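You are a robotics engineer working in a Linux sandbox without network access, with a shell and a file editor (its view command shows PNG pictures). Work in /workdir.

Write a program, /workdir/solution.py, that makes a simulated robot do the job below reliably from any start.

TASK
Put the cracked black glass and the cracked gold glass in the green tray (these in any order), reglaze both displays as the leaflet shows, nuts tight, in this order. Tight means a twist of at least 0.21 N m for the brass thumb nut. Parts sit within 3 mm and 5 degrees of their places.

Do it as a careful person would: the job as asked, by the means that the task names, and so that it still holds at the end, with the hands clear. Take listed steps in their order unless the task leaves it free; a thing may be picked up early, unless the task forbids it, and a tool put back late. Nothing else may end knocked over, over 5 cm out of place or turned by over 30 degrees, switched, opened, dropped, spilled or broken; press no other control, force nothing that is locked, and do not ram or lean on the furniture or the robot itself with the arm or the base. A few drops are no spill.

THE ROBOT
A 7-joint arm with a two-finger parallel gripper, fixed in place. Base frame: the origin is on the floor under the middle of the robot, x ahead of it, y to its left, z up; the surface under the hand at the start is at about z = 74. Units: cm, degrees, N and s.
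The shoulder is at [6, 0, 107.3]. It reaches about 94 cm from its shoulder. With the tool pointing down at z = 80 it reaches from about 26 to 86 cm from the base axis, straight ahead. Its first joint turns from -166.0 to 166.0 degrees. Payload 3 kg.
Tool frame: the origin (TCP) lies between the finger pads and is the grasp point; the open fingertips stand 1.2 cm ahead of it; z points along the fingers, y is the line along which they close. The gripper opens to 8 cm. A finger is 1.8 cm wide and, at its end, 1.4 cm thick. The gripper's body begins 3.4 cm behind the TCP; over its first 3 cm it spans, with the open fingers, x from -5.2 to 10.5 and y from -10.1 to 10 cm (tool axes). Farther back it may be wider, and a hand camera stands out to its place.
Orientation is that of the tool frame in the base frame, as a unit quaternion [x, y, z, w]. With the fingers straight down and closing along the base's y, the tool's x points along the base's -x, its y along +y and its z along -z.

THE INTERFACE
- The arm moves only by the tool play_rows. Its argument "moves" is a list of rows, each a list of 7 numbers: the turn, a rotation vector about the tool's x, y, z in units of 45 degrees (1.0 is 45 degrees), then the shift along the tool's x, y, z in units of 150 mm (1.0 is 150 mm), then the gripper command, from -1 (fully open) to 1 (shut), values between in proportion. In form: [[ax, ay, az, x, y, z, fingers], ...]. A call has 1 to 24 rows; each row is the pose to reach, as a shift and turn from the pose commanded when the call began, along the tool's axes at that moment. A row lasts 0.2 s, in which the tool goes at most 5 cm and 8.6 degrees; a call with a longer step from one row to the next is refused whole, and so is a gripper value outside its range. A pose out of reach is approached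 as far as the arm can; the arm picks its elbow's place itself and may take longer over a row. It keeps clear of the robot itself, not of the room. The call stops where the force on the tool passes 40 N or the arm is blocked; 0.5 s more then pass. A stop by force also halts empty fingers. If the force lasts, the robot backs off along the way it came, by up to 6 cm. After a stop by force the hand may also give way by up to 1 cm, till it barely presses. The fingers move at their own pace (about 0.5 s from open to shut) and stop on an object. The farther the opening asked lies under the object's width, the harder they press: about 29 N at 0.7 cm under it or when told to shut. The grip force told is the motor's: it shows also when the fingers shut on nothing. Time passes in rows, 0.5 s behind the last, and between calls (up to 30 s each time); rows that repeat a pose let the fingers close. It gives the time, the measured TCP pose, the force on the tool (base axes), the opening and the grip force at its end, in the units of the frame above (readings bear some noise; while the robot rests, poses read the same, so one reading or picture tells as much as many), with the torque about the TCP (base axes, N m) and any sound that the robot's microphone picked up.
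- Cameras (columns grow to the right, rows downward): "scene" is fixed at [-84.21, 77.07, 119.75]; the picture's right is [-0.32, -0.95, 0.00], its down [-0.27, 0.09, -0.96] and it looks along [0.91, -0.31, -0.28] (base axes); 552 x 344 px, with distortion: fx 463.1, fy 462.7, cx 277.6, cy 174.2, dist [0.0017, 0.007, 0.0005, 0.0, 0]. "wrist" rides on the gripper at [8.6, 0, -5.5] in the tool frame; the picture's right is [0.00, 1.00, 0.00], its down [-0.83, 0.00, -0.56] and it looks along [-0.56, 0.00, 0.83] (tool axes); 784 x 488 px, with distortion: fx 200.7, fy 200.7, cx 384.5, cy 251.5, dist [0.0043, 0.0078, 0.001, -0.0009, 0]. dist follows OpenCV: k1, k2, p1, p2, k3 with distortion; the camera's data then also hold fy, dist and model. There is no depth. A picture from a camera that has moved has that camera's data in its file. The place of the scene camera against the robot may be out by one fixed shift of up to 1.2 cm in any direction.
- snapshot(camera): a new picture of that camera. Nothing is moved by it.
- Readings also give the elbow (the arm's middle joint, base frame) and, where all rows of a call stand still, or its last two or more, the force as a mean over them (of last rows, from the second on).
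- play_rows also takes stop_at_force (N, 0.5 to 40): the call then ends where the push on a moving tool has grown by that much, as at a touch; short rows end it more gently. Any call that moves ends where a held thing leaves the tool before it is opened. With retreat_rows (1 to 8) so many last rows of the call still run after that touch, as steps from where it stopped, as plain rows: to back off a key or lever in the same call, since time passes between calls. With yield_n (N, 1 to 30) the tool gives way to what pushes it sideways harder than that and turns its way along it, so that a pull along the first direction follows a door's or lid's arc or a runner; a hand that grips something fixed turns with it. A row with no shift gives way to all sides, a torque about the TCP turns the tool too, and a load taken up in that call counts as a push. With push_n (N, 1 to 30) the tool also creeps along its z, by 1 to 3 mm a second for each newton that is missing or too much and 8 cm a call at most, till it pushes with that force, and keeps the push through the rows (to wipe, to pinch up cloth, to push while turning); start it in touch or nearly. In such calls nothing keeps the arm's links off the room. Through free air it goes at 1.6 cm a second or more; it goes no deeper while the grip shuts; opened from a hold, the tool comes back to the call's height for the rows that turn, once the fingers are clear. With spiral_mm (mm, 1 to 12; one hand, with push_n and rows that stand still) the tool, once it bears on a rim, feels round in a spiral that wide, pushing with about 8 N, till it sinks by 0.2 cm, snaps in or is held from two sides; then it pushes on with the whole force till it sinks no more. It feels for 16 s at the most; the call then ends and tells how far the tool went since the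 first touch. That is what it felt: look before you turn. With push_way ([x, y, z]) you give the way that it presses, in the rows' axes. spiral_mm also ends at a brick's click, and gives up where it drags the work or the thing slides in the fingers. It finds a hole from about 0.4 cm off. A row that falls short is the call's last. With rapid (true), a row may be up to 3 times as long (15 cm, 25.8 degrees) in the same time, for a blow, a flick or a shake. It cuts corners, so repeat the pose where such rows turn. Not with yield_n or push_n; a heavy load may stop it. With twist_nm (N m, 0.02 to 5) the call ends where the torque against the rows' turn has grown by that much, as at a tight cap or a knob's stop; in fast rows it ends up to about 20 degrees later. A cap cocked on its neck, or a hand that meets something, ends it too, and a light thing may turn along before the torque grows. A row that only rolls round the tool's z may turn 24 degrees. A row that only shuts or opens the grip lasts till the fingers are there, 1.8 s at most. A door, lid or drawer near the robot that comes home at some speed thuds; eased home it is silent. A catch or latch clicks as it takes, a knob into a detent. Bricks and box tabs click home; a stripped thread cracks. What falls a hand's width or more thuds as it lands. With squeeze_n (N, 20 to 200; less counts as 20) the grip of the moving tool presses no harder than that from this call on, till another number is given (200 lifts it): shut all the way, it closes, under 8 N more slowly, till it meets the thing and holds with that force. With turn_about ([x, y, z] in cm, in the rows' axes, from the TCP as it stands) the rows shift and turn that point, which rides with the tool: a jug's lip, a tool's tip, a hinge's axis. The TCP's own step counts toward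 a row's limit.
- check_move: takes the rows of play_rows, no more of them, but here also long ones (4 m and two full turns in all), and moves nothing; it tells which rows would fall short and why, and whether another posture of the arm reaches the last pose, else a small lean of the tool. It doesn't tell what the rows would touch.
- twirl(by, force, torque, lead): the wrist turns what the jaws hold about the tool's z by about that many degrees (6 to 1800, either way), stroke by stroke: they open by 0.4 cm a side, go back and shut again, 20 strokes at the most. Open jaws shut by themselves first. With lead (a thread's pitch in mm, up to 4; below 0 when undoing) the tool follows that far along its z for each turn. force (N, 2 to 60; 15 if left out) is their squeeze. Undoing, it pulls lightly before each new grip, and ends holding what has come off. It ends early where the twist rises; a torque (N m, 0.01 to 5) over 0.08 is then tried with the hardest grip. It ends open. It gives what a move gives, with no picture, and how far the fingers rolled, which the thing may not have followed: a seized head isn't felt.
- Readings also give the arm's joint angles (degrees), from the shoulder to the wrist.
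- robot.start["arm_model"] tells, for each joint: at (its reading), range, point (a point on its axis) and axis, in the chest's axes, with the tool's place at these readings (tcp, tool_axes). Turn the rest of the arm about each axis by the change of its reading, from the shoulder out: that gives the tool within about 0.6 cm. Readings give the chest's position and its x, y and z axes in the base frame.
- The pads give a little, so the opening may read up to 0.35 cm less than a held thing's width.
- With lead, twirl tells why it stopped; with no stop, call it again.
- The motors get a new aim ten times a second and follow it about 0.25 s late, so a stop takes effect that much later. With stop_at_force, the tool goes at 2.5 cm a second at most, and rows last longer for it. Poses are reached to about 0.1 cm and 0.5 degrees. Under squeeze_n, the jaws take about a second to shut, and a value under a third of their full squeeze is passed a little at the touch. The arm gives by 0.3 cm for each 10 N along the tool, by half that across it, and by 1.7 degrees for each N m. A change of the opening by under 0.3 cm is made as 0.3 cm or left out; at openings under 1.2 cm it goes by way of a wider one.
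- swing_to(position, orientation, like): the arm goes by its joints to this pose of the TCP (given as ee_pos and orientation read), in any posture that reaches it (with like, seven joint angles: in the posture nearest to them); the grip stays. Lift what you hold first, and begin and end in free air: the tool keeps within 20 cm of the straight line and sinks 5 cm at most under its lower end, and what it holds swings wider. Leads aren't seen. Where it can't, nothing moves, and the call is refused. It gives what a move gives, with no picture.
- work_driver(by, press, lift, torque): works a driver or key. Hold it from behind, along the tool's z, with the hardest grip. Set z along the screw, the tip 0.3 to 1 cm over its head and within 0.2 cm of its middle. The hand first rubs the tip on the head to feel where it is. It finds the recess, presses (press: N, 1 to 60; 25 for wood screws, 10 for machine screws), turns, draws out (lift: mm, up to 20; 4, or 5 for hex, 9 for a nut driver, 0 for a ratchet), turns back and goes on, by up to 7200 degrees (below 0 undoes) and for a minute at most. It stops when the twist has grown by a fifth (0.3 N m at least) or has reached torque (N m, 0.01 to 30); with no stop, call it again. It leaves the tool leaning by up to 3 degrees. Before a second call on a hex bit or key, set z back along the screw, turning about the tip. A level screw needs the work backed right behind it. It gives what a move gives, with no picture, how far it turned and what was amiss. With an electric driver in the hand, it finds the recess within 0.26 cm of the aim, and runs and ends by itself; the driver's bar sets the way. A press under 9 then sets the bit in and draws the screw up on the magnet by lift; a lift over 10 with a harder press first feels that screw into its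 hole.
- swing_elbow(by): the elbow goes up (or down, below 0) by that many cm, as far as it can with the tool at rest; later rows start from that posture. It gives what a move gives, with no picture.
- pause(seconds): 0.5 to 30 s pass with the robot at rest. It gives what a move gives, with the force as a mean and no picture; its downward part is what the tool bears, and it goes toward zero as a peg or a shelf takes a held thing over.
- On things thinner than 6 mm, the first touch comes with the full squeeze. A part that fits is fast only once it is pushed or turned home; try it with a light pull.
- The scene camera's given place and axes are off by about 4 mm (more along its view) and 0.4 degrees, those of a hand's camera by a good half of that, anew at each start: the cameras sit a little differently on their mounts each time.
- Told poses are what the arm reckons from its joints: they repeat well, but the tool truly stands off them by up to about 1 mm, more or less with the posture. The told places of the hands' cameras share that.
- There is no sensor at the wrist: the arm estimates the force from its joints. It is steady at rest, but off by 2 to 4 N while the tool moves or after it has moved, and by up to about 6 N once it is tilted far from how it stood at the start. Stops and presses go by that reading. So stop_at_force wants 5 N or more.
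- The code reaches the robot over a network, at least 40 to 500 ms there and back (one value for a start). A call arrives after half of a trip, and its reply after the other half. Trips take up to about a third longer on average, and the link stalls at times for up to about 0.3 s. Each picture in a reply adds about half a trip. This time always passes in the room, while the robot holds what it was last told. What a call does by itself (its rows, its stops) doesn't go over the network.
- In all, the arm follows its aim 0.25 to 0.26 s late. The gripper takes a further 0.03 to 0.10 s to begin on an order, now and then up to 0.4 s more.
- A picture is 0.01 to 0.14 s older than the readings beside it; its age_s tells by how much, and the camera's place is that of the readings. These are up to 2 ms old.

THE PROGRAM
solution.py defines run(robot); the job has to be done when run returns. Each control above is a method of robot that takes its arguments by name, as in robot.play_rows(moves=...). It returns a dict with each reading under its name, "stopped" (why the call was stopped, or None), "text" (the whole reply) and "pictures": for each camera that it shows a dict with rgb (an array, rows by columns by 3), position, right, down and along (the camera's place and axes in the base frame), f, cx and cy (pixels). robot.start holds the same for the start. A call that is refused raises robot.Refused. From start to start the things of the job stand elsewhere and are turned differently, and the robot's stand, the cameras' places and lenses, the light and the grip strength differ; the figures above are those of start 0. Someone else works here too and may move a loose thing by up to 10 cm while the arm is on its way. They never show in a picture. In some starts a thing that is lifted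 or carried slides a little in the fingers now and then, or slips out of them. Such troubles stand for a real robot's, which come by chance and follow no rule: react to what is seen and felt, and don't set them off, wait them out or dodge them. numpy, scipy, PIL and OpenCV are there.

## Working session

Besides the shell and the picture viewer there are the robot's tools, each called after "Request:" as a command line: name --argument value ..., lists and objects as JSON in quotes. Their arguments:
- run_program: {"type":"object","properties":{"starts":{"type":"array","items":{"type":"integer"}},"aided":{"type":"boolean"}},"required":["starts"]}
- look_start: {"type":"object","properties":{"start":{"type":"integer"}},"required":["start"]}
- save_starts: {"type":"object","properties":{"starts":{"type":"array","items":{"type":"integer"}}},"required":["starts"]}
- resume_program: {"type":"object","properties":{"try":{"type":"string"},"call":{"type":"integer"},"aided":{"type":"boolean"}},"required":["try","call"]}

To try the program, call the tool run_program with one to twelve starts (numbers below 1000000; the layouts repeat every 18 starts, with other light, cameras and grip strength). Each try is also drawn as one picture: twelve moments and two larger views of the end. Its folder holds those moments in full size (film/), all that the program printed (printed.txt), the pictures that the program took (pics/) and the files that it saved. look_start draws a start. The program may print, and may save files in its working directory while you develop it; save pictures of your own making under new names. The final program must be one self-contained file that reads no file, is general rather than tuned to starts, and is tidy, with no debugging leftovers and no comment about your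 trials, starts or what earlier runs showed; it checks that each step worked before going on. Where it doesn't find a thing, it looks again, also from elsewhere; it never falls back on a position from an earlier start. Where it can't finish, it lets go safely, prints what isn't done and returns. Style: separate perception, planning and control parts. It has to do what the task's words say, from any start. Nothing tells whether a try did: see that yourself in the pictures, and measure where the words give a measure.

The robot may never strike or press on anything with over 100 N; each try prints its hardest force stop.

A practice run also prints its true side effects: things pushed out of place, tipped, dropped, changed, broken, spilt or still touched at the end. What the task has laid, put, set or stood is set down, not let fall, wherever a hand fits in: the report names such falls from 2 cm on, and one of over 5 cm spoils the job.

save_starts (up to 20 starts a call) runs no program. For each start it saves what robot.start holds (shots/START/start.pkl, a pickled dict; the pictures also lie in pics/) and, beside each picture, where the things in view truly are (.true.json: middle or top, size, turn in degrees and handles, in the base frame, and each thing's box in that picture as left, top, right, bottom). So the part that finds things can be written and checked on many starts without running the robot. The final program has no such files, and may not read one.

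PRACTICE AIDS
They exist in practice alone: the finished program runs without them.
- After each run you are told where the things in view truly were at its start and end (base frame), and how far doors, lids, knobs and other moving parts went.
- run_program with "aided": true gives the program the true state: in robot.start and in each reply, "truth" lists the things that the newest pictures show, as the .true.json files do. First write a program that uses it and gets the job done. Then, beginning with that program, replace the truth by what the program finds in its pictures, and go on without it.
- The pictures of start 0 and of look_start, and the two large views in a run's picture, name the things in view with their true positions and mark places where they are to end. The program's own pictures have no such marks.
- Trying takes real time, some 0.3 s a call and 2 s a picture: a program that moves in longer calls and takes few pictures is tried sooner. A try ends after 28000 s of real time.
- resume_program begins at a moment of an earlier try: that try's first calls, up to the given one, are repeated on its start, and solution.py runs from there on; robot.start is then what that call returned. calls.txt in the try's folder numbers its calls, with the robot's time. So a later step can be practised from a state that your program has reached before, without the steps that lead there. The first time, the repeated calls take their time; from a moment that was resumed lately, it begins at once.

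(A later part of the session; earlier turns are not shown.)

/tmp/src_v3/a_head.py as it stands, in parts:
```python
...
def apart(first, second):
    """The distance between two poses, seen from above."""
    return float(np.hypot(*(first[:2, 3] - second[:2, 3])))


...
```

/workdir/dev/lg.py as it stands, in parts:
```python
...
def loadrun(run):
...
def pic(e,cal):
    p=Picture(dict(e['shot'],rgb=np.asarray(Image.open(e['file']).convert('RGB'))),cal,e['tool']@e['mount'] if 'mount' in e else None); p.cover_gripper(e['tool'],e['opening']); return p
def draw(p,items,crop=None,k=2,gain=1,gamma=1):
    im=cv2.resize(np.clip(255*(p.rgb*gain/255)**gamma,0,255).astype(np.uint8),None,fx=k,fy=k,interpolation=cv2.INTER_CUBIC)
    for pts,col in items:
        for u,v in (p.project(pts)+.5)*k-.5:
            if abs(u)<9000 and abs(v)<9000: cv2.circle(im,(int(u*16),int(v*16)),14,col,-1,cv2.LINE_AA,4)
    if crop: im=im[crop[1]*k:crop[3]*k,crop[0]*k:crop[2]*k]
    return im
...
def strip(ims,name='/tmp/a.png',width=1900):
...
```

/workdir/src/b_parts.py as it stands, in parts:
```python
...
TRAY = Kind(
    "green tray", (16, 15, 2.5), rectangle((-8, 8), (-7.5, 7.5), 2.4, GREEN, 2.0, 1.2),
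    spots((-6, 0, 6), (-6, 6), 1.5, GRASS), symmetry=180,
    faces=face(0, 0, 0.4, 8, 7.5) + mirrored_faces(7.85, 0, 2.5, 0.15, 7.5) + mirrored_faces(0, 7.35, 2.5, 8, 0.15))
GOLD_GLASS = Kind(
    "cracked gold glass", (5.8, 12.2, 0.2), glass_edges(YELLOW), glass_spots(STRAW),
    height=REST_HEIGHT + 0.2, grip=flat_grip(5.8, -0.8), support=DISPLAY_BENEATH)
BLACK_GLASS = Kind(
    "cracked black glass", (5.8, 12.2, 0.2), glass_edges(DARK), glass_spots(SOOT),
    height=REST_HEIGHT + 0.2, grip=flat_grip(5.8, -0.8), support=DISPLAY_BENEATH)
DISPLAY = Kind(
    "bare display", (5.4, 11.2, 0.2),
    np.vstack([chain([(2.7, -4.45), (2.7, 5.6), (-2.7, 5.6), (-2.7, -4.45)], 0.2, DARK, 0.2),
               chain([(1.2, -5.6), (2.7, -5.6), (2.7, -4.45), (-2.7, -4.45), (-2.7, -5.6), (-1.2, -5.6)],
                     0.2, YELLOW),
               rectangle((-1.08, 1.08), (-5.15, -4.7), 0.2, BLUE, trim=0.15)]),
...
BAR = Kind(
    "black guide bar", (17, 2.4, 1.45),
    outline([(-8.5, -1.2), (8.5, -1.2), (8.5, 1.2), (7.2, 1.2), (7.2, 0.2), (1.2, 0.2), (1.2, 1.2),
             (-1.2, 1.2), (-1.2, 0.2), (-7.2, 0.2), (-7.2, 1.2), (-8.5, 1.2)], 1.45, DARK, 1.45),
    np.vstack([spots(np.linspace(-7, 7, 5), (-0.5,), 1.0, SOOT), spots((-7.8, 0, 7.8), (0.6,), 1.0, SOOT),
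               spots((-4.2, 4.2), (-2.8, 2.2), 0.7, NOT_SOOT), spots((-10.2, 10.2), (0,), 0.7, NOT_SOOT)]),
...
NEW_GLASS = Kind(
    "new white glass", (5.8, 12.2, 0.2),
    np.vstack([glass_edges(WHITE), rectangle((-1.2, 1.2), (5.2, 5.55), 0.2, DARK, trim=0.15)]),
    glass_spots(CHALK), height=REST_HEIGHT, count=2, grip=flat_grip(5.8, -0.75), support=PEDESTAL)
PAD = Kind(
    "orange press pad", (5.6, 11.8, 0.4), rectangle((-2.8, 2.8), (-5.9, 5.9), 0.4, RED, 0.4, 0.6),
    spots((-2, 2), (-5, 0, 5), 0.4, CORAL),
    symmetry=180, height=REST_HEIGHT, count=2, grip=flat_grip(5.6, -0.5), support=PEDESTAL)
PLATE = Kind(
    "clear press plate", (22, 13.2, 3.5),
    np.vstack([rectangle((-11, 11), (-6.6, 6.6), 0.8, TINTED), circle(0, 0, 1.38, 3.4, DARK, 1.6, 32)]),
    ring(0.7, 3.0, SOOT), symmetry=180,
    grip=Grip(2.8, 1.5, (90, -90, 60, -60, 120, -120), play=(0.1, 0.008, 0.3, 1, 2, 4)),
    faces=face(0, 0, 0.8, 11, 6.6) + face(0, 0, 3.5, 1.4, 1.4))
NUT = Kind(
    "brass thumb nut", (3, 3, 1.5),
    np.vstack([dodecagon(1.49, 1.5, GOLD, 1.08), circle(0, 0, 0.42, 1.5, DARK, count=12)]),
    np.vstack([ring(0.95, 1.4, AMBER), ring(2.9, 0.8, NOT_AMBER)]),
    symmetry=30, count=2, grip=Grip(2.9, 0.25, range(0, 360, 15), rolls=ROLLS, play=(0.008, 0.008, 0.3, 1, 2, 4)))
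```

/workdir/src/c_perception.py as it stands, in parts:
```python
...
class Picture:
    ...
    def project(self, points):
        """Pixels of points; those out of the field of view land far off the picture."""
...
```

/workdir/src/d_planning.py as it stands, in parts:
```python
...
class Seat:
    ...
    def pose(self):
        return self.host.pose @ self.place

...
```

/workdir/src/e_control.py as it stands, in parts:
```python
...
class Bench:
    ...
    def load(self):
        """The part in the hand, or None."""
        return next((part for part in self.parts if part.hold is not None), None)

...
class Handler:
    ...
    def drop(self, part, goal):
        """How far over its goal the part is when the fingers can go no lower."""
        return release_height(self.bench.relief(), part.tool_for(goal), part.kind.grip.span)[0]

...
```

Request:
run_program --starts '[200,201,202,203,204,205,206,207,208,209]' --aided true

```text
start 200: the program ran to its end; ended at 208 s after 101 calls; force stops 0; side effects: cracked gold glass was let fall 3 cm into its place; picture: runs/030_start200/film.png
truly, at the start (base frame, cm): cracked black glass middle [6.6, 49.7, 76.8], turned -34.0 degrees; scrap top [27.3, 62.1, 74.4], turned -156.0 degrees; cracked gold glass middle [14.2, 44.5, 76.8], turned -34.0 degrees; bare display middle [5.7, 48.4, 76.6], turned -34.0 degrees; new white glass middle [39.5, 15.4, 76.6], turned -53.0 degrees; orange press pad middle [0.5, 56.5, 76.7], turned -42.0 degrees; black guide bar middle [47.3, 49.5, 74.7], turned -81.0 degrees; bare display middle [13.3, 43.2, 76.6], turned -34.0 degrees; new white glass middle [45.0, 8.1, 76.6], turned -53.0 degrees; orange press pad middle [13.2, 71.5, 76.7], turned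 -37.0 degrees; black guide bar middle [20.4, 30.3, 74.7], turned -16.0 degrees; clear press plate middle [66.1, 26.0, 75.7], turned 150.0 degrees; brass thumb nut middle [57.7, 16.3, 74.7], turned -131.0 degrees; brass thumb nut middle [50.9, 21.1, 74.7], turned 175.0 degrees; display rest middle [9.5, 45.8, 75.2], turned -34.0 degrees; press pad rest middle [0.5, 56.5, 75.2], turned -42.0 degrees
truly, at the end (base frame, cm): cracked black glass middle [6.6, 49.7, 76.8], turned -34.0 degrees; scrap top [27.3, 62.1, 74.4], turned -156.0 degrees; cracked gold glass middle [26.8, 60.4, 75.6], turned 16.0 degrees; bare display middle [5.7, 48.4, 76.6], turned -34.0 degrees; new white glass middle [39.5, 15.4, 76.6], turned -53.0 degrees; orange press pad middle [0.5, 56.5, 76.7], turned -42.0 degrees; black guide bar middle [47.3, 49.5, 74.7], turned -81.0 degrees; bare display middle [13.3, 43.2, 76.6], turned -34.0 degrees; new white glass middle [45.0, 8.1, 76.6], turned -53.0 degrees; orange press pad middle [13.2, 71.5, 76.7], turned -37.0 degrees; black guide bar middle [20.4, 30.3, 74.7], turned -16.0 degrees; clear press plate middle [66.1, 26.0, 75.7], turned 150.0 degrees; brass thumb nut middle [57.7, 16.3, 74.7], turned -131.0 degrees; brass thumb nut middle [50.9, 21.1, 74.7], turned 175.0 degrees; new glass rest middle [42.2, 11.8, 75.2], turned -53.0 degrees; bonding mould middle [35.6, 37.2, 76.8], turned -45.0 degrees
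Stopped: the bare display was not found. Not done: lay the displays on their beds; set the guide bars on their dowels; lay the new glasses; lay the press pads; set the press plate over the studs; put the nuts on the studs; tighten the nuts.

start 201: the program ran to its end; ended at 1044 s after 638 calls; force stops 1, the hardest at 40 N; side effects: cracked gold glass was let fall 4 cm into its place; picture: runs/030_start201/film.png
truly, at the start (base frame, cm): cracked black glass middle [38.9, 36.4, 76.8], turned -86.0 degrees; scrap top [66.1, 29.1, 74.4], turned -93.0 degrees; cracked gold glass middle [39.6, 27.2, 76.8], turned -86.0 degrees; bare display middle [37.3, 36.2, 76.6], turned -86.0 degrees; new white glass middle [44.0, -15.2, 76.6], turned -85.0 degrees; orange press pad middle [40.3, 46.1, 76.7], turned -108.0 degrees; black guide bar middle [67.6, 5.7, 74.7], turned -108.0 degrees; bare display middle [38.0, 27.1, 76.6], turned -86.0 degrees; new white glass middle [44.7, -24.4, 76.6], turned -85.0 degrees; orange press pad middle [68.0, 47.1, 76.7], turned -101.0 degrees; black guide bar middle [36.2, 6.2, 74.7], turned 108.0 degrees; clear press plate middle [63.8, -22.3, 75.7], turned 112.0 degrees; brass thumb nut middle [33.0, -27.8, 74.7], turned 129.0 degrees; brass thumb nut middle [32.5, -17.7, 74.7], turned 82.0 degrees; bonding mould middle [51.5, 6.1, 76.8], turned -90.0 degrees; new glass rest middle [44.4, -19.8, 75.2], turned -85.0 degrees
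truly, at the end (base frame, cm): cracked black glass middle [38.9, 36.4, 76.8], turned -85.0 degrees; scrap top [66.1, 29.1, 74.4], turned -93.0 degrees; cracked gold glass middle [66.1, 30.6, 74.5], turned -93.0 degrees; bare display middle [37.3, 36.2, 76.6], turned -85.0 degrees; new white glass middle [51.5, 1.9, 76.9], turned -90.0 degrees; orange press pad middle [51.5, 1.9, 77.2], turned -90.0 degrees; black guide bar middle [57.9, 6.1, 76.7], turned -90.0 degrees; new white glass middle [48.1, -8.0, 75.1], turned -90.0 degrees; orange press pad middle [51.5, 10.3, 77.0], turned 90.0 degrees; black guide bar middle [45.1, 6.1, 76.7], turned 90.0 degrees; clear press plate middle [51.5, 6.2, 79.2], turned 90.0 degrees; brass thumb nut middle [51.5, 15.9, 79.0], turned 16.0 degrees; brass thumb nut middle [32.5, -17.7, 74.7], turned 82.0 degrees; bonding mould middle [51.5, 6.1, 76.8], turned -90.0 degrees; new glass rest middle [44.5, -19.8, 75.2], turned -86.0 degrees; leaflet middle [86.9, 6.1, 87.3], turned -90.0 degrees
Both displays are reglazed and the nuts are tight.

start 202: the program ran to its end; ended at 214 s after 102 calls; force stops 0; side effects: cracked gold glass was let fall 3 cm into its place; picture: runs/030_start202/film.png
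truly, at the start (base frame, cm): cracked black glass middle [19.1, 62.4, 76.8], turned -46.0 degrees; scrap top [35.1, 70.7, 74.4], turned -45.0 degrees; cracked gold glass middle [25.5, 55.8, 76.8], turned -46.0 degrees; bare display middle [18.0, 61.3, 76.6], turned -46.0 degrees; new white glass middle [53.4, 29.3, 76.6], turned -32.0 degrees; orange press pad middle [8.9, 69.9, 76.7], turned -42.0 degrees; black guide bar middle [53.9, 59.6, 74.7], turned 142.0 degrees; bare display middle [24.4, 54.7, 76.6], turned -46.0 degrees; new white glass middle [61.2, 24.5, 76.6], turned -32.0 degrees; orange press pad middle [21.7, 78.9, 76.7], turned -67.0 degrees; black guide bar middle [32.4, 40.3, 74.7], turned 144.0 degrees; clear press plate middle [75.7, 35.2, 75.7], turned -52.0 degrees; brass thumb nut middle [48.4, 18.9, 74.7], turned 107.0 degrees; brass thumb nut middle [62.4, 7.8, 74.7], turned 105.0 degrees; new glass rest middle [57.3, 26.9, 75.2], turned -32.0 degrees; bonding mould middle [46.2, 47.8, 76.8], turned -45.0 degrees
truly, at the end (base frame, cm): cracked black glass middle [19.1, 62.4, 76.8], turned -46.0 degrees; scrap top [35.1, 70.7, 74.4], turned -45.0 degrees; cracked gold glass middle [36.3, 69.6, 74.5], turned -45.0 degrees; bare display middle [18.0, 61.3, 76.6], turned -46.0 degrees; new white glass middle [53.4, 29.3, 76.6], turned -32.0 degrees; orange press pad middle [8.9, 69.9, 76.7], turned -42.0 degrees; black guide bar middle [53.9, 59.6, 74.7], turned 142.0 degrees; bare display middle [24.3, 54.7, 76.6], turned -46.0 degrees; new white glass middle [61.2, 24.5, 76.6], turned -32.0 degrees; orange press pad middle [21.7, 78.9, 76.7], turned -67.0 degrees; black guide bar middle [32.4, 40.3, 74.7], turned 144.0 degrees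; clear press plate middle [75.7, 35.2, 75.7], turned -52.0 degrees; brass thumb nut middle [48.4, 18.9, 74.7], turned 107.0 degrees; brass thumb nut middle [62.4, 7.8, 74.7], turned 105.0 degrees; new glass rest middle [57.3, 26.9, 75.2], turned -32.0 degrees; bonding mould middle [46.2, 47.8, 76.8], turned -45.0 degrees
Stopped: the bare display was not found. Not done: lay the displays on their beds; set the guide bars on their dowels; lay the new glasses; lay the press pads; set the press plate over the studs; put the nuts on the studs; tighten the nuts.

start 203: the program ran to its end; ended at 2583 s after 1442 calls; force stops 0; side effects: cracked black glass was let fall 4 cm into its place; picture: runs/030_start203/film.png
truly, at the start (base frame, cm): cracked black glass middle [19.2, 53.1, 76.8], turned -51.0 degrees; scrap top [32.1, 63.7, 74.4], turned 51.0 degrees; cracked gold glass middle [25.0, 45.9, 76.8], turned -51.0 degrees; bare display middle [18.0, 52.1, 76.6], turned -51.0 degrees; new white glass middle [56.0, 21.9, 76.6], turned -60.0 degrees; orange press pad middle [11.8, 63.0, 76.7], turned -51.0 degrees; black guide bar middle [65.1, 44.0, 74.7], turned 152.0 degrees; bare display middle [23.8, 44.9, 76.6], turned -51.0 degrees; new white glass middle [60.6, 13.9, 76.6], turned -60.0 degrees; orange press pad middle [20.7, 74.2, 76.7], turned -53.0 degrees; black guide bar middle [39.2, 25.7, 74.7], turned 143.0 degrees; clear press plate middle [79.5, 27.9, 75.7], turned -128.0 degrees; brass thumb nut middle [68.5, 5.9, 74.7], turned -173.0 degrees; brass thumb nut middle [51.8, 8.2, 74.7], turned -101.0 degrees; press pad rest middle [11.8, 63.0, 75.2], turned -51.0 degrees; display rest middle [20.9, 48.5, 75.2],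 turned -51.0 degrees
truly, at the end (base frame, cm): cracked black glass middle [29.6, 61.4, 74.6], turned 38.0 degrees; scrap top [31.7, 63.3, 74.4], turned 51.0 degrees; cracked gold glass middle [32.8, 64.7, 74.5], turned -129.0 degrees; bare display middle [33.9, 49.4, 74.1], turned -48.0 degrees; new white glass middle [49.2, 37.8, 76.9], turned -45.0 degrees; orange press pad middle [32.6, 48.2, 76.1], turned -120.0 degrees; black guide bar middle [62.3, 52.3, 74.7], turned 99.0 degrees; bare display middle [49.3, 37.8, 76.7], turned -45.0 degrees; new white glass middle [52.5, 27.4, 75.2], turned -45.0 degrees; orange press pad middle [38.5, 54.1, 75.5], turned -55.0 degrees; black guide bar middle [41.7, 36.2, 76.7], turned 135.0 degrees; clear press plate middle [46.2, 40.7, 79.0], turned -45.0 degrees; brass thumb nut middle [53.4, 23.7, 75.6], turned -106.0 degrees; brass thumb nut middle [55.3, 26.1, 75.0], turned 21.0 degrees; bonding mould middle [46.2, 40.7, 76.8], turned -45.0 degrees; new glass rest middle [58.5, 17.6, 75.2], turned -60.0 degrees
Both displays are reglazed and the nuts are tight.

start 204: the program ran to its end; ended at 1048 s after 545 calls; force stops 0; side effects: cracked black glass was let fall 4 cm into its place; picture: runs/030_start204/film.png
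truly, at the start (base frame, cm): cracked black glass middle [11.0, 55.9, 76.8], turned -50.0 degrees; scrap top [26.5, 68.5, 74.4], turned -127.0 degrees; cracked gold glass middle [16.9, 48.9, 76.8], turned -50.0 degrees; bare display middle [9.8, 54.8, 76.6], turned -50.0 degrees; new white glass middle [44.2, 21.3, 76.6], turned -49.0 degrees; orange press pad middle [3.0, 65.0, 76.7], turned -17.0 degrees; black guide bar middle [50.0, 52.4, 74.7], turned 154.0 degrees; bare display middle [15.7, 47.8, 76.6], turned -50.0 degrees; new white glass middle [50.3, 14.4, 76.6], turned -49.0 degrees; orange press pad middle [16.8, 83.3, 76.7], turned -32.0 degrees; black guide bar middle [23.6, 33.7, 74.7], turned 138.0 degrees; clear press plate middle [59.4, 31.7, 75.7], turned -45.0 degrees; brass thumb nut middle [56.3, 11.1, 74.7], turned -49.0 degrees; brass thumb nut middle [73.4, 49.0, 74.7], turned 163.0 degrees; display rest middle [12.7, 51.3, 75.2], turned -50.0 degrees; press pad rest middle [3.0, 65.0, 75.2], turned -17.0 degrees
truly, at the end (base frame, cm): cracked black glass middle [24.7, 66.8, 74.6], turned 48.0 degrees; scrap top [26.5, 68.5, 74.4], turned -127.0 degrees; cracked gold glass middle [27.5, 69.8, 74.5], turned 53.0 degrees; bare display middle [15.2, 53.4, 74.4], turned -50.0 degrees; new white glass middle [42.3, 25.5, 75.4], turned -49.0 degrees; orange press pad middle [17.2, 55.4, 75.6], turned -32.0 degrees; black guide bar middle [40.2, 48.8, 76.7], turned -45.0 degrees; bare display middle [38.6, 41.4, 76.7], turned -45.0 degrees; new white glass middle [32.7, 47.2, 76.9], turned -45.0 degrees; orange press pad middle [32.7, 47.2, 77.2], turned 135.0 degrees; black guide bar middle [31.2, 39.7, 76.7], turned 135.0 degrees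; clear press plate middle [46.8, 54.7, 76.8], turned -45.0 degrees; brass thumb nut middle [56.3, 11.1, 74.7], turned -49.0 degrees; brass thumb nut middle [73.4, 49.0, 74.7], turned 163.0 degrees; bonding mould middle [35.6, 44.3, 76.8], turned -45.0 degrees; new glass rest middle [47.2, 17.9, 75.2], turned -49.0 degrees
Both displays are reglazed and the nuts are tight.

start 205: the program ran to its end; ended at 209 s after 102 calls; force stops 0; side effects: cracked gold glass was let fall 4 cm into its place; picture: runs/030_start205/film.png
truly, at the start (base frame, cm): cracked black glass middle [14.7, 49.5, 76.8], turned -44.0 degrees; scrap top [33.2, 60.0, 74.4], turned -35.0 degrees; cracked gold glass middle [21.4, 43.1, 76.8], turned -44.0 degrees; bare display middle [13.6, 48.3, 76.6], turned -44.0 degrees; new white glass middle [42.9, 12.5, 76.6], turned -37.0 degrees; orange press pad middle [2.8, 55.3, 76.7], turned -71.0 degrees; black guide bar middle [49.7, 48.9, 74.7], turned -55.0 degrees; bare display middle [20.3, 42.0, 76.6], turned -44.0 degrees; new white glass middle [50.3, 7.0, 76.6], turned -37.0 degrees; orange press pad middle [19.5, 72.5, 76.7], turned -47.0 degrees; black guide bar middle [24.6, 27.5, 74.7], turned -27.0 degrees; clear press plate middle [65.5, 22.8, 75.7], turned -125.0 degrees; brass thumb nut middle [54.4, -1.8, 74.7], turned 34.0 degrees; brass thumb nut middle [62.0, 3.4, 74.7], turned -77.0 degrees; press pad rest middle [2.8, 55.3, 75.2], turned -71.0 degrees; display rest middle [17.0, 45.2, 75.2], turned -44.0 degrees
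truly, at the end (base frame, cm): cracked black glass middle [14.7, 49.5, 76.8], turned -44.0 degrees; scrap top [33.2, 60.0, 74.4], turned -35.0 degrees; cracked gold glass middle [34.4, 59.0, 74.5], turned -35.0 degrees; bare display middle [13.6, 48.3, 76.6], turned -44.0 degrees; new white glass middle [42.9, 12.5, 76.6], turned -37.0 degrees; orange press pad middle [2.8, 55.3, 76.7], turned -71.0 degrees; black guide bar middle [49.7, 48.9, 74.7], turned -55.0 degrees; bare display middle [20.3, 42.0, 76.6], turned -44.0 degrees; new white glass middle [50.3, 7.0, 76.6], turned -37.0 degrees; orange press pad middle [19.5, 72.5, 76.7], turned -47.0 degrees; black guide bar middle [24.6, 27.5, 74.7], turned -27.0 degrees; clear press plate middle [65.5, 22.8, 75.7], turned -125.0 degrees; brass thumb nut middle [54.4, -1.8, 74.7], turned 34.0 degrees; brass thumb nut middle [62.0, 3.4, 74.7], turned -77.0 degrees; new glass rest middle [46.6, 9.8, 75.2], turned -37.0 degrees; bonding mould middle [39.2, 33.7, 76.8], turned -45.0 degrees
Stopped: the bare display was not found. Not done: lay the displays on their beds; set the guide bars on their dowels; lay the new glasses; lay the press pads; set the press plate over the studs; put the nuts on the studs; tighten the nuts.

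start 206: the program ran to its end; ended at 1396 s after 890 calls; force stops 0; side effects: cracked black glass was let fall 4 cm into its place; picture: runs/030_start206/film.png
truly, at the start (base frame, cm): cracked black glass middle [12.9, 54.8, 76.8], turned -39.0 degrees; scrap top [28.1, 63.6, 74.4], turned -45.0 degrees; cracked gold glass middle [20.0, 49.0, 76.8], turned -39.0 degrees; bare display middle [11.9, 53.6, 76.6], turned -39.0 degrees; new white glass middle [47.6, 22.8, 76.6], turned -49.0 degrees; orange press pad middle [2.0, 61.7, 76.7], turned -60.0 degrees; black guide bar middle [47.6, 56.6, 74.7], turned 176.0 degrees; bare display middle [19.0, 47.7, 76.6], turned -39.0 degrees; new white glass middle [53.6, 15.8, 76.6], turned -49.0 degrees; orange press pad middle [21.7, 77.9, 76.7], turned -54.0 degrees; black guide bar middle [25.3, 31.7, 74.7], turned -36.0 degrees; clear press plate middle [69.9, 32.2, 75.7], turned -55.0 degrees; brass thumb nut middle [60.6, 12.0, 74.7], turned -22.0 degrees; brass thumb nut middle [38.8, 17.2, 74.7], turned -44.0 degrees; bonding mould middle [39.2, 40.7, 76.8], turned -45.0 degrees; new glass rest middle [50.6, 19.3, 75.2], turned -49.0 degrees
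truly, at the end (base frame, cm): cracked black glass middle [27.0, 64.7, 74.7], turned -44.0 degrees; scrap top [28.1, 63.6, 74.4], turned -45.0 degrees; cracked gold glass middle [29.1, 62.5, 74.5], turned -45.0 degrees; bare display middle [36.2, 43.7, 76.7], turned -45.0 degrees; new white glass middle [42.3, 37.7, 76.9], turned -45.0 degrees; orange press pad middle [8.2, 58.4, 74.4], turned -57.0 degrees; black guide bar middle [43.8, 45.2, 76.7], turned -45.0 degrees; new white glass middle [36.3, 43.7, 76.9], turned -45.0 degrees; orange press pad middle [42.2, 37.9, 77.2], turned 135.0 degrees; black guide bar middle [34.7, 36.2, 76.7], turned 135.0 degrees; clear press plate middle [39.2, 40.7, 79.2], turned -45.0 degrees; brass thumb nut middle [32.3, 47.7, 79.8], turned 120.0 degrees; brass thumb nut middle [46.1, 33.8, 79.8], turned -90.0 degrees; bonding mould middle [39.2, 40.7, 76.8], turned -45.0 degrees; display rest middle [15.5, 50.6, 75.2], turned -39.0 degrees; green tray middle [28.1, 63.6, 75.2], turned -45.0 degrees
Both displays are reglazed and the nuts are tight.

start 207: the program ran to its end; ended at 1100 s after 704 calls; force stops 0; side effects: none; picture: runs/030_start207/film.png
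truly, at the start (base frame, cm): cracked black glass middle [40.0, 39.3, 76.8], turned -76.0 degrees; scrap top [64.1, 35.3, 74.4], turned -112.0 degrees; cracked gold glass middle [42.1, 30.3, 76.8], turned -76.0 degrees; bare display middle [38.4, 38.9, 76.6], turned -76.0 degrees; new white glass middle [42.2, -9.6, 76.6], turned -88.0 degrees; orange press pad middle [43.7, 50.8, 76.7], turned -105.0 degrees; black guide bar middle [67.2, 11.9, 74.7], turned -116.0 degrees; bare display middle [40.6, 30.0, 76.6], turned -76.0 degrees; new white glass middle [42.6, -18.8, 76.6], turned -88.0 degrees; orange press pad middle [61.6, 53.7, 76.7], turned -79.0 degrees; black guide bar middle [34.3, 12.1, 74.7], turned -88.0 degrees; clear press plate middle [59.2, -18.1, 75.7], turned 96.0 degrees; brass thumb nut middle [41.2, -27.7, 74.7], turned 131.0 degrees; brass thumb nut middle [32.2, -14.3, 74.7], turned 80.0 degrees; display rest middle [39.5, 34.4, 75.2], turned -76.0 degrees; press pad rest middle [43.7, 50.8, 75.2], turned -105.0 degrees
truly, at the end (base frame, cm): cracked black glass middle [63.7, 34.0, 74.7], turned -113.0 degrees; scrap top [64.1, 35.3, 74.4], turned -113.0 degrees; cracked gold glass middle [64.7, 36.7, 74.5], turned 68.0 degrees; bare display middle [51.5, 15.2, 76.7], turned -90.0 degrees; new white glass middle [51.5, 6.6, 76.9], turned -90.0 degrees; orange press pad middle [43.6, 49.9, 76.6], turned -111.0 degrees; black guide bar middle [57.9, 10.9, 76.7], turned -90.0 degrees; bare display middle [51.4, 6.8, 76.7], turned -90.0 degrees; new white glass middle [47.0, 46.9, 75.7], turned -107.0 degrees; orange press pad middle [61.6, 53.7, 76.7], turned -79.0 degrees; black guide bar middle [45.1, 10.9, 76.7], turned 90.0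 degrees; clear press plate middle [53.4, 4.5, 81.0], turned 92.0 degrees; brass thumb nut middle [44.2, -27.5, 74.7], turned 47.0 degrees; brass thumb nut middle [51.5, 20.8, 79.8], turned 164.0 degrees; bonding mould middle [51.5, 11.0, 76.8], turned -90.0 degrees; display rest middle [39.5, 34.4, 75.2], turned -76.0 degrees
Both displays are reglazed and the nuts are tight.

start 208: the program ran to its end; ended at 1446 s after 804 calls; force stops 0; side effects: cracked black glass was let fall 4 cm into its place; picture: runs/030_start208/film.png
truly, at the start (base frame, cm): cracked black glass middle [61.2, -1.6, 76.8], turned -138.0 degrees; scrap top [70.6, -21.0, 74.4], turned -135.0 degrees; cracked gold glass middle [54.4, -7.8, 76.8], turned -138.0 degrees; bare display middle [60.1, -0.4, 76.6], turned -138.0 degrees; new white glass middle [27.8, -38.1, 76.6], turned -129.0 degrees; orange press pad middle [70.1, 4.7, 76.7], turned -126.0 degrees; black guide bar middle [59.6, -46.6, 74.7], turned 30.0 degrees; bare display middle [53.3, -6.6, 76.6], turned -138.0 degrees; new white glass middle [22.0, -45.2, 76.6], turned -129.0 degrees; orange press pad middle [83.6, -10.9, 76.7], turned -112.0 degrees; black guide bar middle [40.5, -17.4, 74.7], turned 38.0 degrees; clear press plate middle [38.0, -59.6, 75.7], turned -114.0 degrees; brass thumb nut middle [14.5, -47.5, 74.7], turned 155.0 degrees; brass thumb nut middle [18.5, -56.3, 74.7], turned -53.0 degrees; bonding mould middle [47.8, -32.1, 76.8], turned -135.0 degrees; display rest middle [56.7, -3.5, 75.2], turned -138.0 degrees
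truly, at the end (base frame, cm): cracked black glass middle [72.0, -20.3, 74.7], turned -132.0 degrees; scrap top [70.9, -21.4, 74.4], turned -133.0 degrees; cracked gold glass middle [69.9, -22.4, 74.5], turned -133.0 degrees; bare display middle [50.7, -29.2, 76.7], turned -135.0 degrees; new white glass middle [44.7, -35.1, 76.9], turned -135.0 degrees; orange press pad middle [70.1, 4.7, 76.7], turned -126.0 degrees; black guide bar middle [52.2, -36.7, 76.8], turned -135.0 degrees; bare display middle [44.8, -35.2, 76.7], turned -135.0 degrees; new white glass middle [26.6, -43.0, 75.2], turned -129.0 degrees; orange press pad middle [59.0, -26.0, 78.2], turned -61.0 degrees; black guide bar middle [41.5, -22.0, 74.7], turned 41.0 degrees; clear press plate middle [38.1, -59.6, 75.7], turned -114.0 degrees; brass thumb nut middle [40.8, -39.1, 76.7], turned -135.0 degrees; brass thumb nut middle [82.0, 6.0, 75.5], turned -132.0 degrees; bonding mould middle [47.7, -32.2, 76.8], turned -135.0 degrees; new glass rest middle [24.9, -41.6, 75.2], turned -129.0 degrees
Both displays are reglazed and the nuts are tight.

start 209: the program ran to its end; ended at 961 s after 608 calls; force stops 0; side effects: cracked black glass was let fall 2 cm into its place; picture: runs/030_start209/film.png
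truly, at the start (base frame, cm): cracked black glass middle [26.9, 65.2, 76.8], turned -41.0 degrees; scrap top [42.2, 74.5, 74.4], turned -47.0 degrees; cracked gold glass middle [33.9, 59.2, 76.8], turned -41.0 degrees; bare display middle [25.9, 63.9, 76.6], turned -41.0 degrees; new white glass middle [52.1, 27.8, 76.6], turned -46.0 degrees; orange press pad middle [9.1, 66.7, 76.7], turned -79.0 degrees; black guide bar middle [57.4, 61.1, 74.7], turned -54.0 degrees; bare display middle [32.9, 58.0, 76.6], turned -41.0 degrees; new white glass middle [58.5, 21.2, 76.6], turned -46.0 degrees; orange press pad middle [24.9, 79.1, 76.7], turned -56.0 degrees; black guide bar middle [37.0, 34.5, 74.7], turned 137.0 degrees; clear press plate middle [75.4, 33.5, 75.7], turned -96.0 degrees; brass thumb nut middle [59.4, 11.2, 74.7], turned -82.0 degrees; brass thumb nut middle [66.2, 19.1, 74.7], turned 50.0 degrees; display rest middle [29.4, 60.9, 75.2], turned -41.0 degrees; bonding mould middle [46.2, 47.8, 76.8], turned -45.0 degrees
truly, at the end (base frame, cm): cracked black glass middle [34.6, 65.2, 76.6], turned -26.0 degrees; scrap top [42.2, 74.5, 74.4], turned -47.0 degrees; cracked gold glass middle [41.1, 75.7, 74.5], turned 132.0 degrees; bare display middle [30.1, 61.9, 74.4], turned -40.0 degrees; new white glass middle [49.2, 44.9, 76.9], turned -45.0 degrees; orange press pad middle [43.3, 50.8, 77.2], turned -44.0 degrees; black guide bar middle [50.7, 52.4, 76.7], turned -45.0 degrees; bare display middle [35.5, 55.5, 76.4], turned -41.0 degrees; new white glass middle [43.3, 50.8, 76.9], turned -44.0 degrees; orange press pad middle [49.2, 44.8, 77.2], turned -44.0 degrees; black guide bar middle [41.7, 43.3, 76.7], turned 135.0 degrees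; clear press plate middle [57.7, 60.3, 75.7], turned -46.0 degrees; brass thumb nut middle [59.4, 11.2, 74.7], turned -82.0 degrees; brass thumb nut middle [66.2, 19.1, 74.7], turned 50.0 degrees; bonding mould middle [46.2, 47.8, 76.8], turned -45.0 degrees; new glass rest middle [54.4, 25.5, 75.2], turned -46.0 degrees
Both displays are reglazed and the nuts are tight.
```

```bash
cd /workdir
cut -c1-140 runs/030_start202/trace.txt | head -50; cat > dev/falls.py <<'E'
import sys,re,glob
for d in sorted(sum((glob.glob(f'/workdir/runs/{a}*') for a in sys.argv[1:]),[])):
    cur=None;out=[]
    for l in open(d+'/trace.txt'):
        m=re.match(r'(\w[\w ]+) at \(',l)
        if m: cur=dict(n=m[1].split()[-2][:3]+m[1].split()[-1][:2],ev='',t=''); out.append(cur); continue
        if cur is None: continue
        if 'LET FALL' in l: cur['ev']+=' '+l.split()[2]
        if 'TRUTH' in l and not cur['t']: g=re.findall(r'-?[\d.]+',l); cur['t']=1; cur['ev']+=f' ({float(g[0]):.0f},{float(g[1]):.0f},{float(g[2])+2:.1f} t{g[-1]}) '
        if 'grasp h' in l and cur['t']: cur['ev']+='g'
        if 'grasp NONE' in l: cur['ev']+='N'
        if 'left the tool' in l: cur['ev']+='[DROP]'
        if 'DRAG' in l: cur['ev']+='D'
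        if 'TIP' in l: cur['ev']+='T'
        if 'HAS_MOVED' in l: cur['ev']+='M'
        if 'put_back holding=True' in l: cur['ev']+='P'
        if 'FAILED' in l: cur['ev']+=' FAIL:'+l.split()[-1]
    print(d.split('/')[-1][4:],' | '.join(o['n']+o['ev'] for o in out if o['ev']))
E
python3 dev/falls.py 030
```

```text
start
mould [46.21 47.81 76.02] -44.99 cal [-0.18  0.   -0.18 -0.07 -0.07 -0.16 -0.07  0.05 -0.22  0.  ]
  #28 take_stock   (-13.50 21.51 -2.00 y9.9 t-0.0,0.0) m0.00 moved 0.01/2.4
  #28 take_stock   (-84.50 25.91 -2.00 y0.2 t0.0,-0.0) m0.00 moved 0.09/1.7
stock tray glass glass pad pad glass bar bar nut nut plate glass leaflets (-13.50 21.51 -2.00 y9.9 t-0.0,0.0) (-84.50 25.91 -2.00 y0.2 t0.0,
  locate green tray
  #32 locate       (-24.00 8.30 -2.03 y0.0 t0.0,0.0) m0.96 moved 0.06/0.1 err[ 0.   -0.06]
   same
cracked gold glass at (-20.28 -8.96 0.72 y-0.9 t0.0,-0.0) t=65.9 #32
  #34 refresh      (-20.29 -9.00 0.69 y-1.1 t0.1,-0.0) m0.81 moved 0.04/0.2 err[-0.01 -0.01]
  grasp h90 [-0.  -0.  -0.8] lean 0 open 7.2
  #41 refresh      (-20.30 -9.00 0.69 y-1.1 t0.1,0.0) m0.73 moved 0.01/0.1 err[-0.01 -0.01]
  LET FALL #47 at (-22.44 8.40 2.64 y-0.1 t-0.5,-0.1)
  put_back holding=False
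  LOOK_FOR cracked gold glass #52
   TRUTH (-22.41 8.41 -1.52 y-0.0 t0.0,0.0) tilt 0
  FAILED the cracked gold glass was not found
  put_back holding=False
cracked black glass at (-29.48 -8.78 0.66 y-1.1 t0.0,-0.2) t=146.8 #74
  FAILED the cracked black glass lies where the hand cannot take it
  put_back holding=False
  LOOK_FOR bare display #74
   found (-20.36 -10.60 0.51 y-1.1 t-0.0,0.0)
  LOOK_FOR bare display #78
  put_back holding=False
real 193s cpu 29s pictures 45
start200 golgl #45 (-23,10,1.6 t10)  FAIL:found | blagl FAIL:it
start201 golgl #47 (-24,15,0.5 t0)  FAIL:found | blagl FAIL:it | bardi FAIL:it | bardi #113 (-21,-13,2.6 t0) g | guiba #184 (-0,-6,2.7 t0) g | guiba #238 (0,6,2.7 t0) g | whigl #291 (21,-7,2.6 t0) g | whigl #354 (14,-3,1.1 t21)  FAIL:found | prepa #395 (-29,-8,3.1 t0) g | prepa #459 (-41,17,2.7 t0) g | prepl #522 (28,12,1.7 t0) g | thunu FAIL:it | thunu #584 (16,-19,0.7 t180) g
start202 golgl #47 (-22,8,0.5 t0)  FAIL:found | blagl FAIL:it
start203 golgl #45 (-23,-0,2.5 t18) gg | blagl #153 (-26,3,0.7 t2)  FAIL:found | bardi #203 (4,0,2.8 t0) g | bardi #255 (-14,-2,1.4 t20)  FAIL:it | guiba #289 (0,-6,2.8 t0) gg | guibaN (5,20,0.8 t0) g #391gMMMMPgMMMMPgMMMMPgMMMMPgMMMMPgMMMMP FAIL:place | whigl #754 (6,-0,3.4 t3) g | whigl #808 (14,-5,1.3 t21)  FAIL:it | prepa #841 (-42,6,2.8 t0)  FAIL:it | prepa #871 (-12,-3,3.6 t36)  FAIL:found | prepl #912 (30,13,1.8 t0) gPgPg | thunu #1265 (17,-4,1.1 t21) ggNgggg FAIL:place | thunu #1421 (17,-4,1.1 t17)  FAIL:it
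start204 golgl #45 (-18,-3,1.9 t18) g | blagl #98 (-24,8,0.5 t2)  FAIL:found | bardi #148 (4,0,2.6 t0) g | bardi #200 (-21,-8,0.3 t0)  FAIL:it | guiba #227 (-1,-15,0.6 t0) g | guiba #282 (4,14,1.9 t8) g | whigl #336 (18,-9,1.3 t26)  FAIL:it | whigl #363 (-2,-1,3.5 t0) g | prepa #417 (-21,-5,1.5 t19)  FAIL:it | prepa[DROP] #445 (-41,14,2.6 t0) g | prepl #508 (1,15,2.7 t9)  FAIL:found | thunu FAIL:it | thunu FAIL:it
start205 golgl #47 (-21,15,0.5 t0)  FAIL:found | blagl FAIL:it
start206 golgl #45 (-20,-3,2.8 t3) g | blagl #98 (-26,8,0.7 t4) ggggggN FAIL:place | bardi #312 (4,-0,2.7 t0) g | bardi #365 (-4,-0,2.7 t0) g | guibaN (3,-18,0.7 t0) g #427g | guiba #482 (-2,12,2.2 t10) g | whigl #533 (4,-0,2.9 t0) g | whigl #585 (28,-8,2.6 t0) g | prepa #649 (-39,14,2.7 t0) g | prepa #706 (-34,-9,0.4 t2)  FAIL:it | prepl #733 (27,15,1.7 t0) g | thunu #790 (14,-9,0.7 t0) g | thunu #847 (36,-4,0.7 t0) g
start207 golgl #45 (-22,8,1.7 t12) g | blagl #99 (-26,-3,1.7 t15) g | bardi #160 (-11,-7,2.0 t0) g | bardi #214 (-7,-4,3.0 t4) g | guiba #268 (-0,-14,1.9 t8) g | guiba #321 (-1,15,0.6 t0) g | whigl #375 (19,-9,2.5 t0) g | whigl #445 (-4,-0,3.5 t0) gN FAIL:it | prepa (-40,-8,2.6 t0) gNN FAIL:it | prepa FAIL:it | prepl #612 (6,2,6.9 t8)  FAIL:found | thunu FAIL:it | thunu #660 (25,-19,0.6 t0) g
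start208 golgl #45 (-22,-4,2.7 t1) g | blagl #99 (-25,8,0.7 t4)  FAIL:found | bardi #147 (-11,-8,2.1 t0) g | bardi #201 (-4,0,2.8 t1) g | guiba #250 (-3,-12,0.7 t0)  FAIL:it | guiba #278 (1,14,2.0 t9) g | whigl #332 (5,-0,3.3 t3) g | whigl #390 (4,-0,2.9 t0)  FAIL:it | prepa #423 (-12,2,4.7 t22)  FAIL:found | prepa FAIL:it | prepl FAIL:it | thunu #468 (32,-10,0.7 t180) gg | thunu #573 (27,4,0.9 t9) gPg FAIL:it
start209 golgl #45 (-16,-0,2.7 t0) g | blagl #95 (-22,3,2.7 t2) g[DROP] FAIL:it | bardi #151 (-13,-2,2.4 t7)  FAIL:it | bardi (-13,-2,2.3 t7)  FAIL:it | guiba #201 (0,-6,2.6 t0) g | guiba #261 (-0,6,2.6 t0) g | whigl #314 (14,-7,2.3 t5) g[DROP]g | whigl (27,-10,2.5 t0) g #407g | prepa #462 (-25,6,2.8 t2) g | prepa #517 (-39,-13,2.6 t0) g | prepl #571 (-1,17,1.6 t0)  FAIL:found | thunu FAIL:it | thunu FAIL:it
```

```bash
cd /workdir && cat > dev/fl.py <<'E'
exec(open('/workdir/dev/lg.py').read())
KINDS={k.name:k for k in (TRAY,GOLD_GLASS,BLACK_GLASS,DISPLAY,BAR,NEW_GLASS,PAD,PLATE,NUT)}
def falls(prefix):
    for d in sorted(glob.glob(f'/workdir/runs/{prefix}*')):
        try: S=pickle.load(open(d+'/states.pkl','rb'))
        except OSError: continue
        M,cal,E=loadrun(d.split('/')[-1])
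        for st in S:
            es=[e for e in E if e['call']>st['call']][:4]
            name,guess,_=st['parts'][st['part']]
            T=[t for t in es[-1]['truth'] if t['name']==name and 'centre' in t]
            others=[p for i,(n,p,h) in enumerate(st['parts']) if n==name and i!=st['part']]
            if not T: continue
            t=min(T,key=lambda t: apart(pose(*t['centre']),guess)+30*any(np.linalg.norm(np.array(t['centre'])-o[:3,3]-[0,0,KINDS[name].size[2]/2])<.4 for o in others))
            yield dict(id=f'{d[-3:]}#{st["call"]}',st=st,es=es,cal=cal,kind=KINDS[name],guess=guess,truth=t,M=st['mould'])
def crop_at(p,xyz,r=70,k=1.5):
    u,v=p.project(np.array([xyz],float))[0].astype(int); u=np.clip(u,r,784-r); v=np.clip(v,r,488-r); return (u-r,v-r,u+r,v+r)
E
cat > /tmp/v1.py <<'E'
exec(open('/workdir/dev/fl.py').read())
ims=[]
for f in falls('030'):
    t=f['truth']; z=t['centre'][2]
    if not(t['tilt']>6 or f['id'] in ('204#200','206#706','208#250','208#390','209#95','209#571','207#445','203#841','206#98')): continue
    p=pic(f['es'][2],f['cal']); r=45 if f['kind'] is NUT else 90
    im=draw(p,[],crop_at(p,t['centre'],r),3 if r==45 else 2,1,.75); im=cv2.resize(im,(236,236),interpolation=cv2.INTER_AREA); cv2.putText(im,f['id']+' t%d'%t['tilt'],(3,14),0,.5,(255,0,255),1); ims.append(im)
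print(len(ims)); strip(ims)
E
python3 /tmp/v1.py
```

```text
35
```

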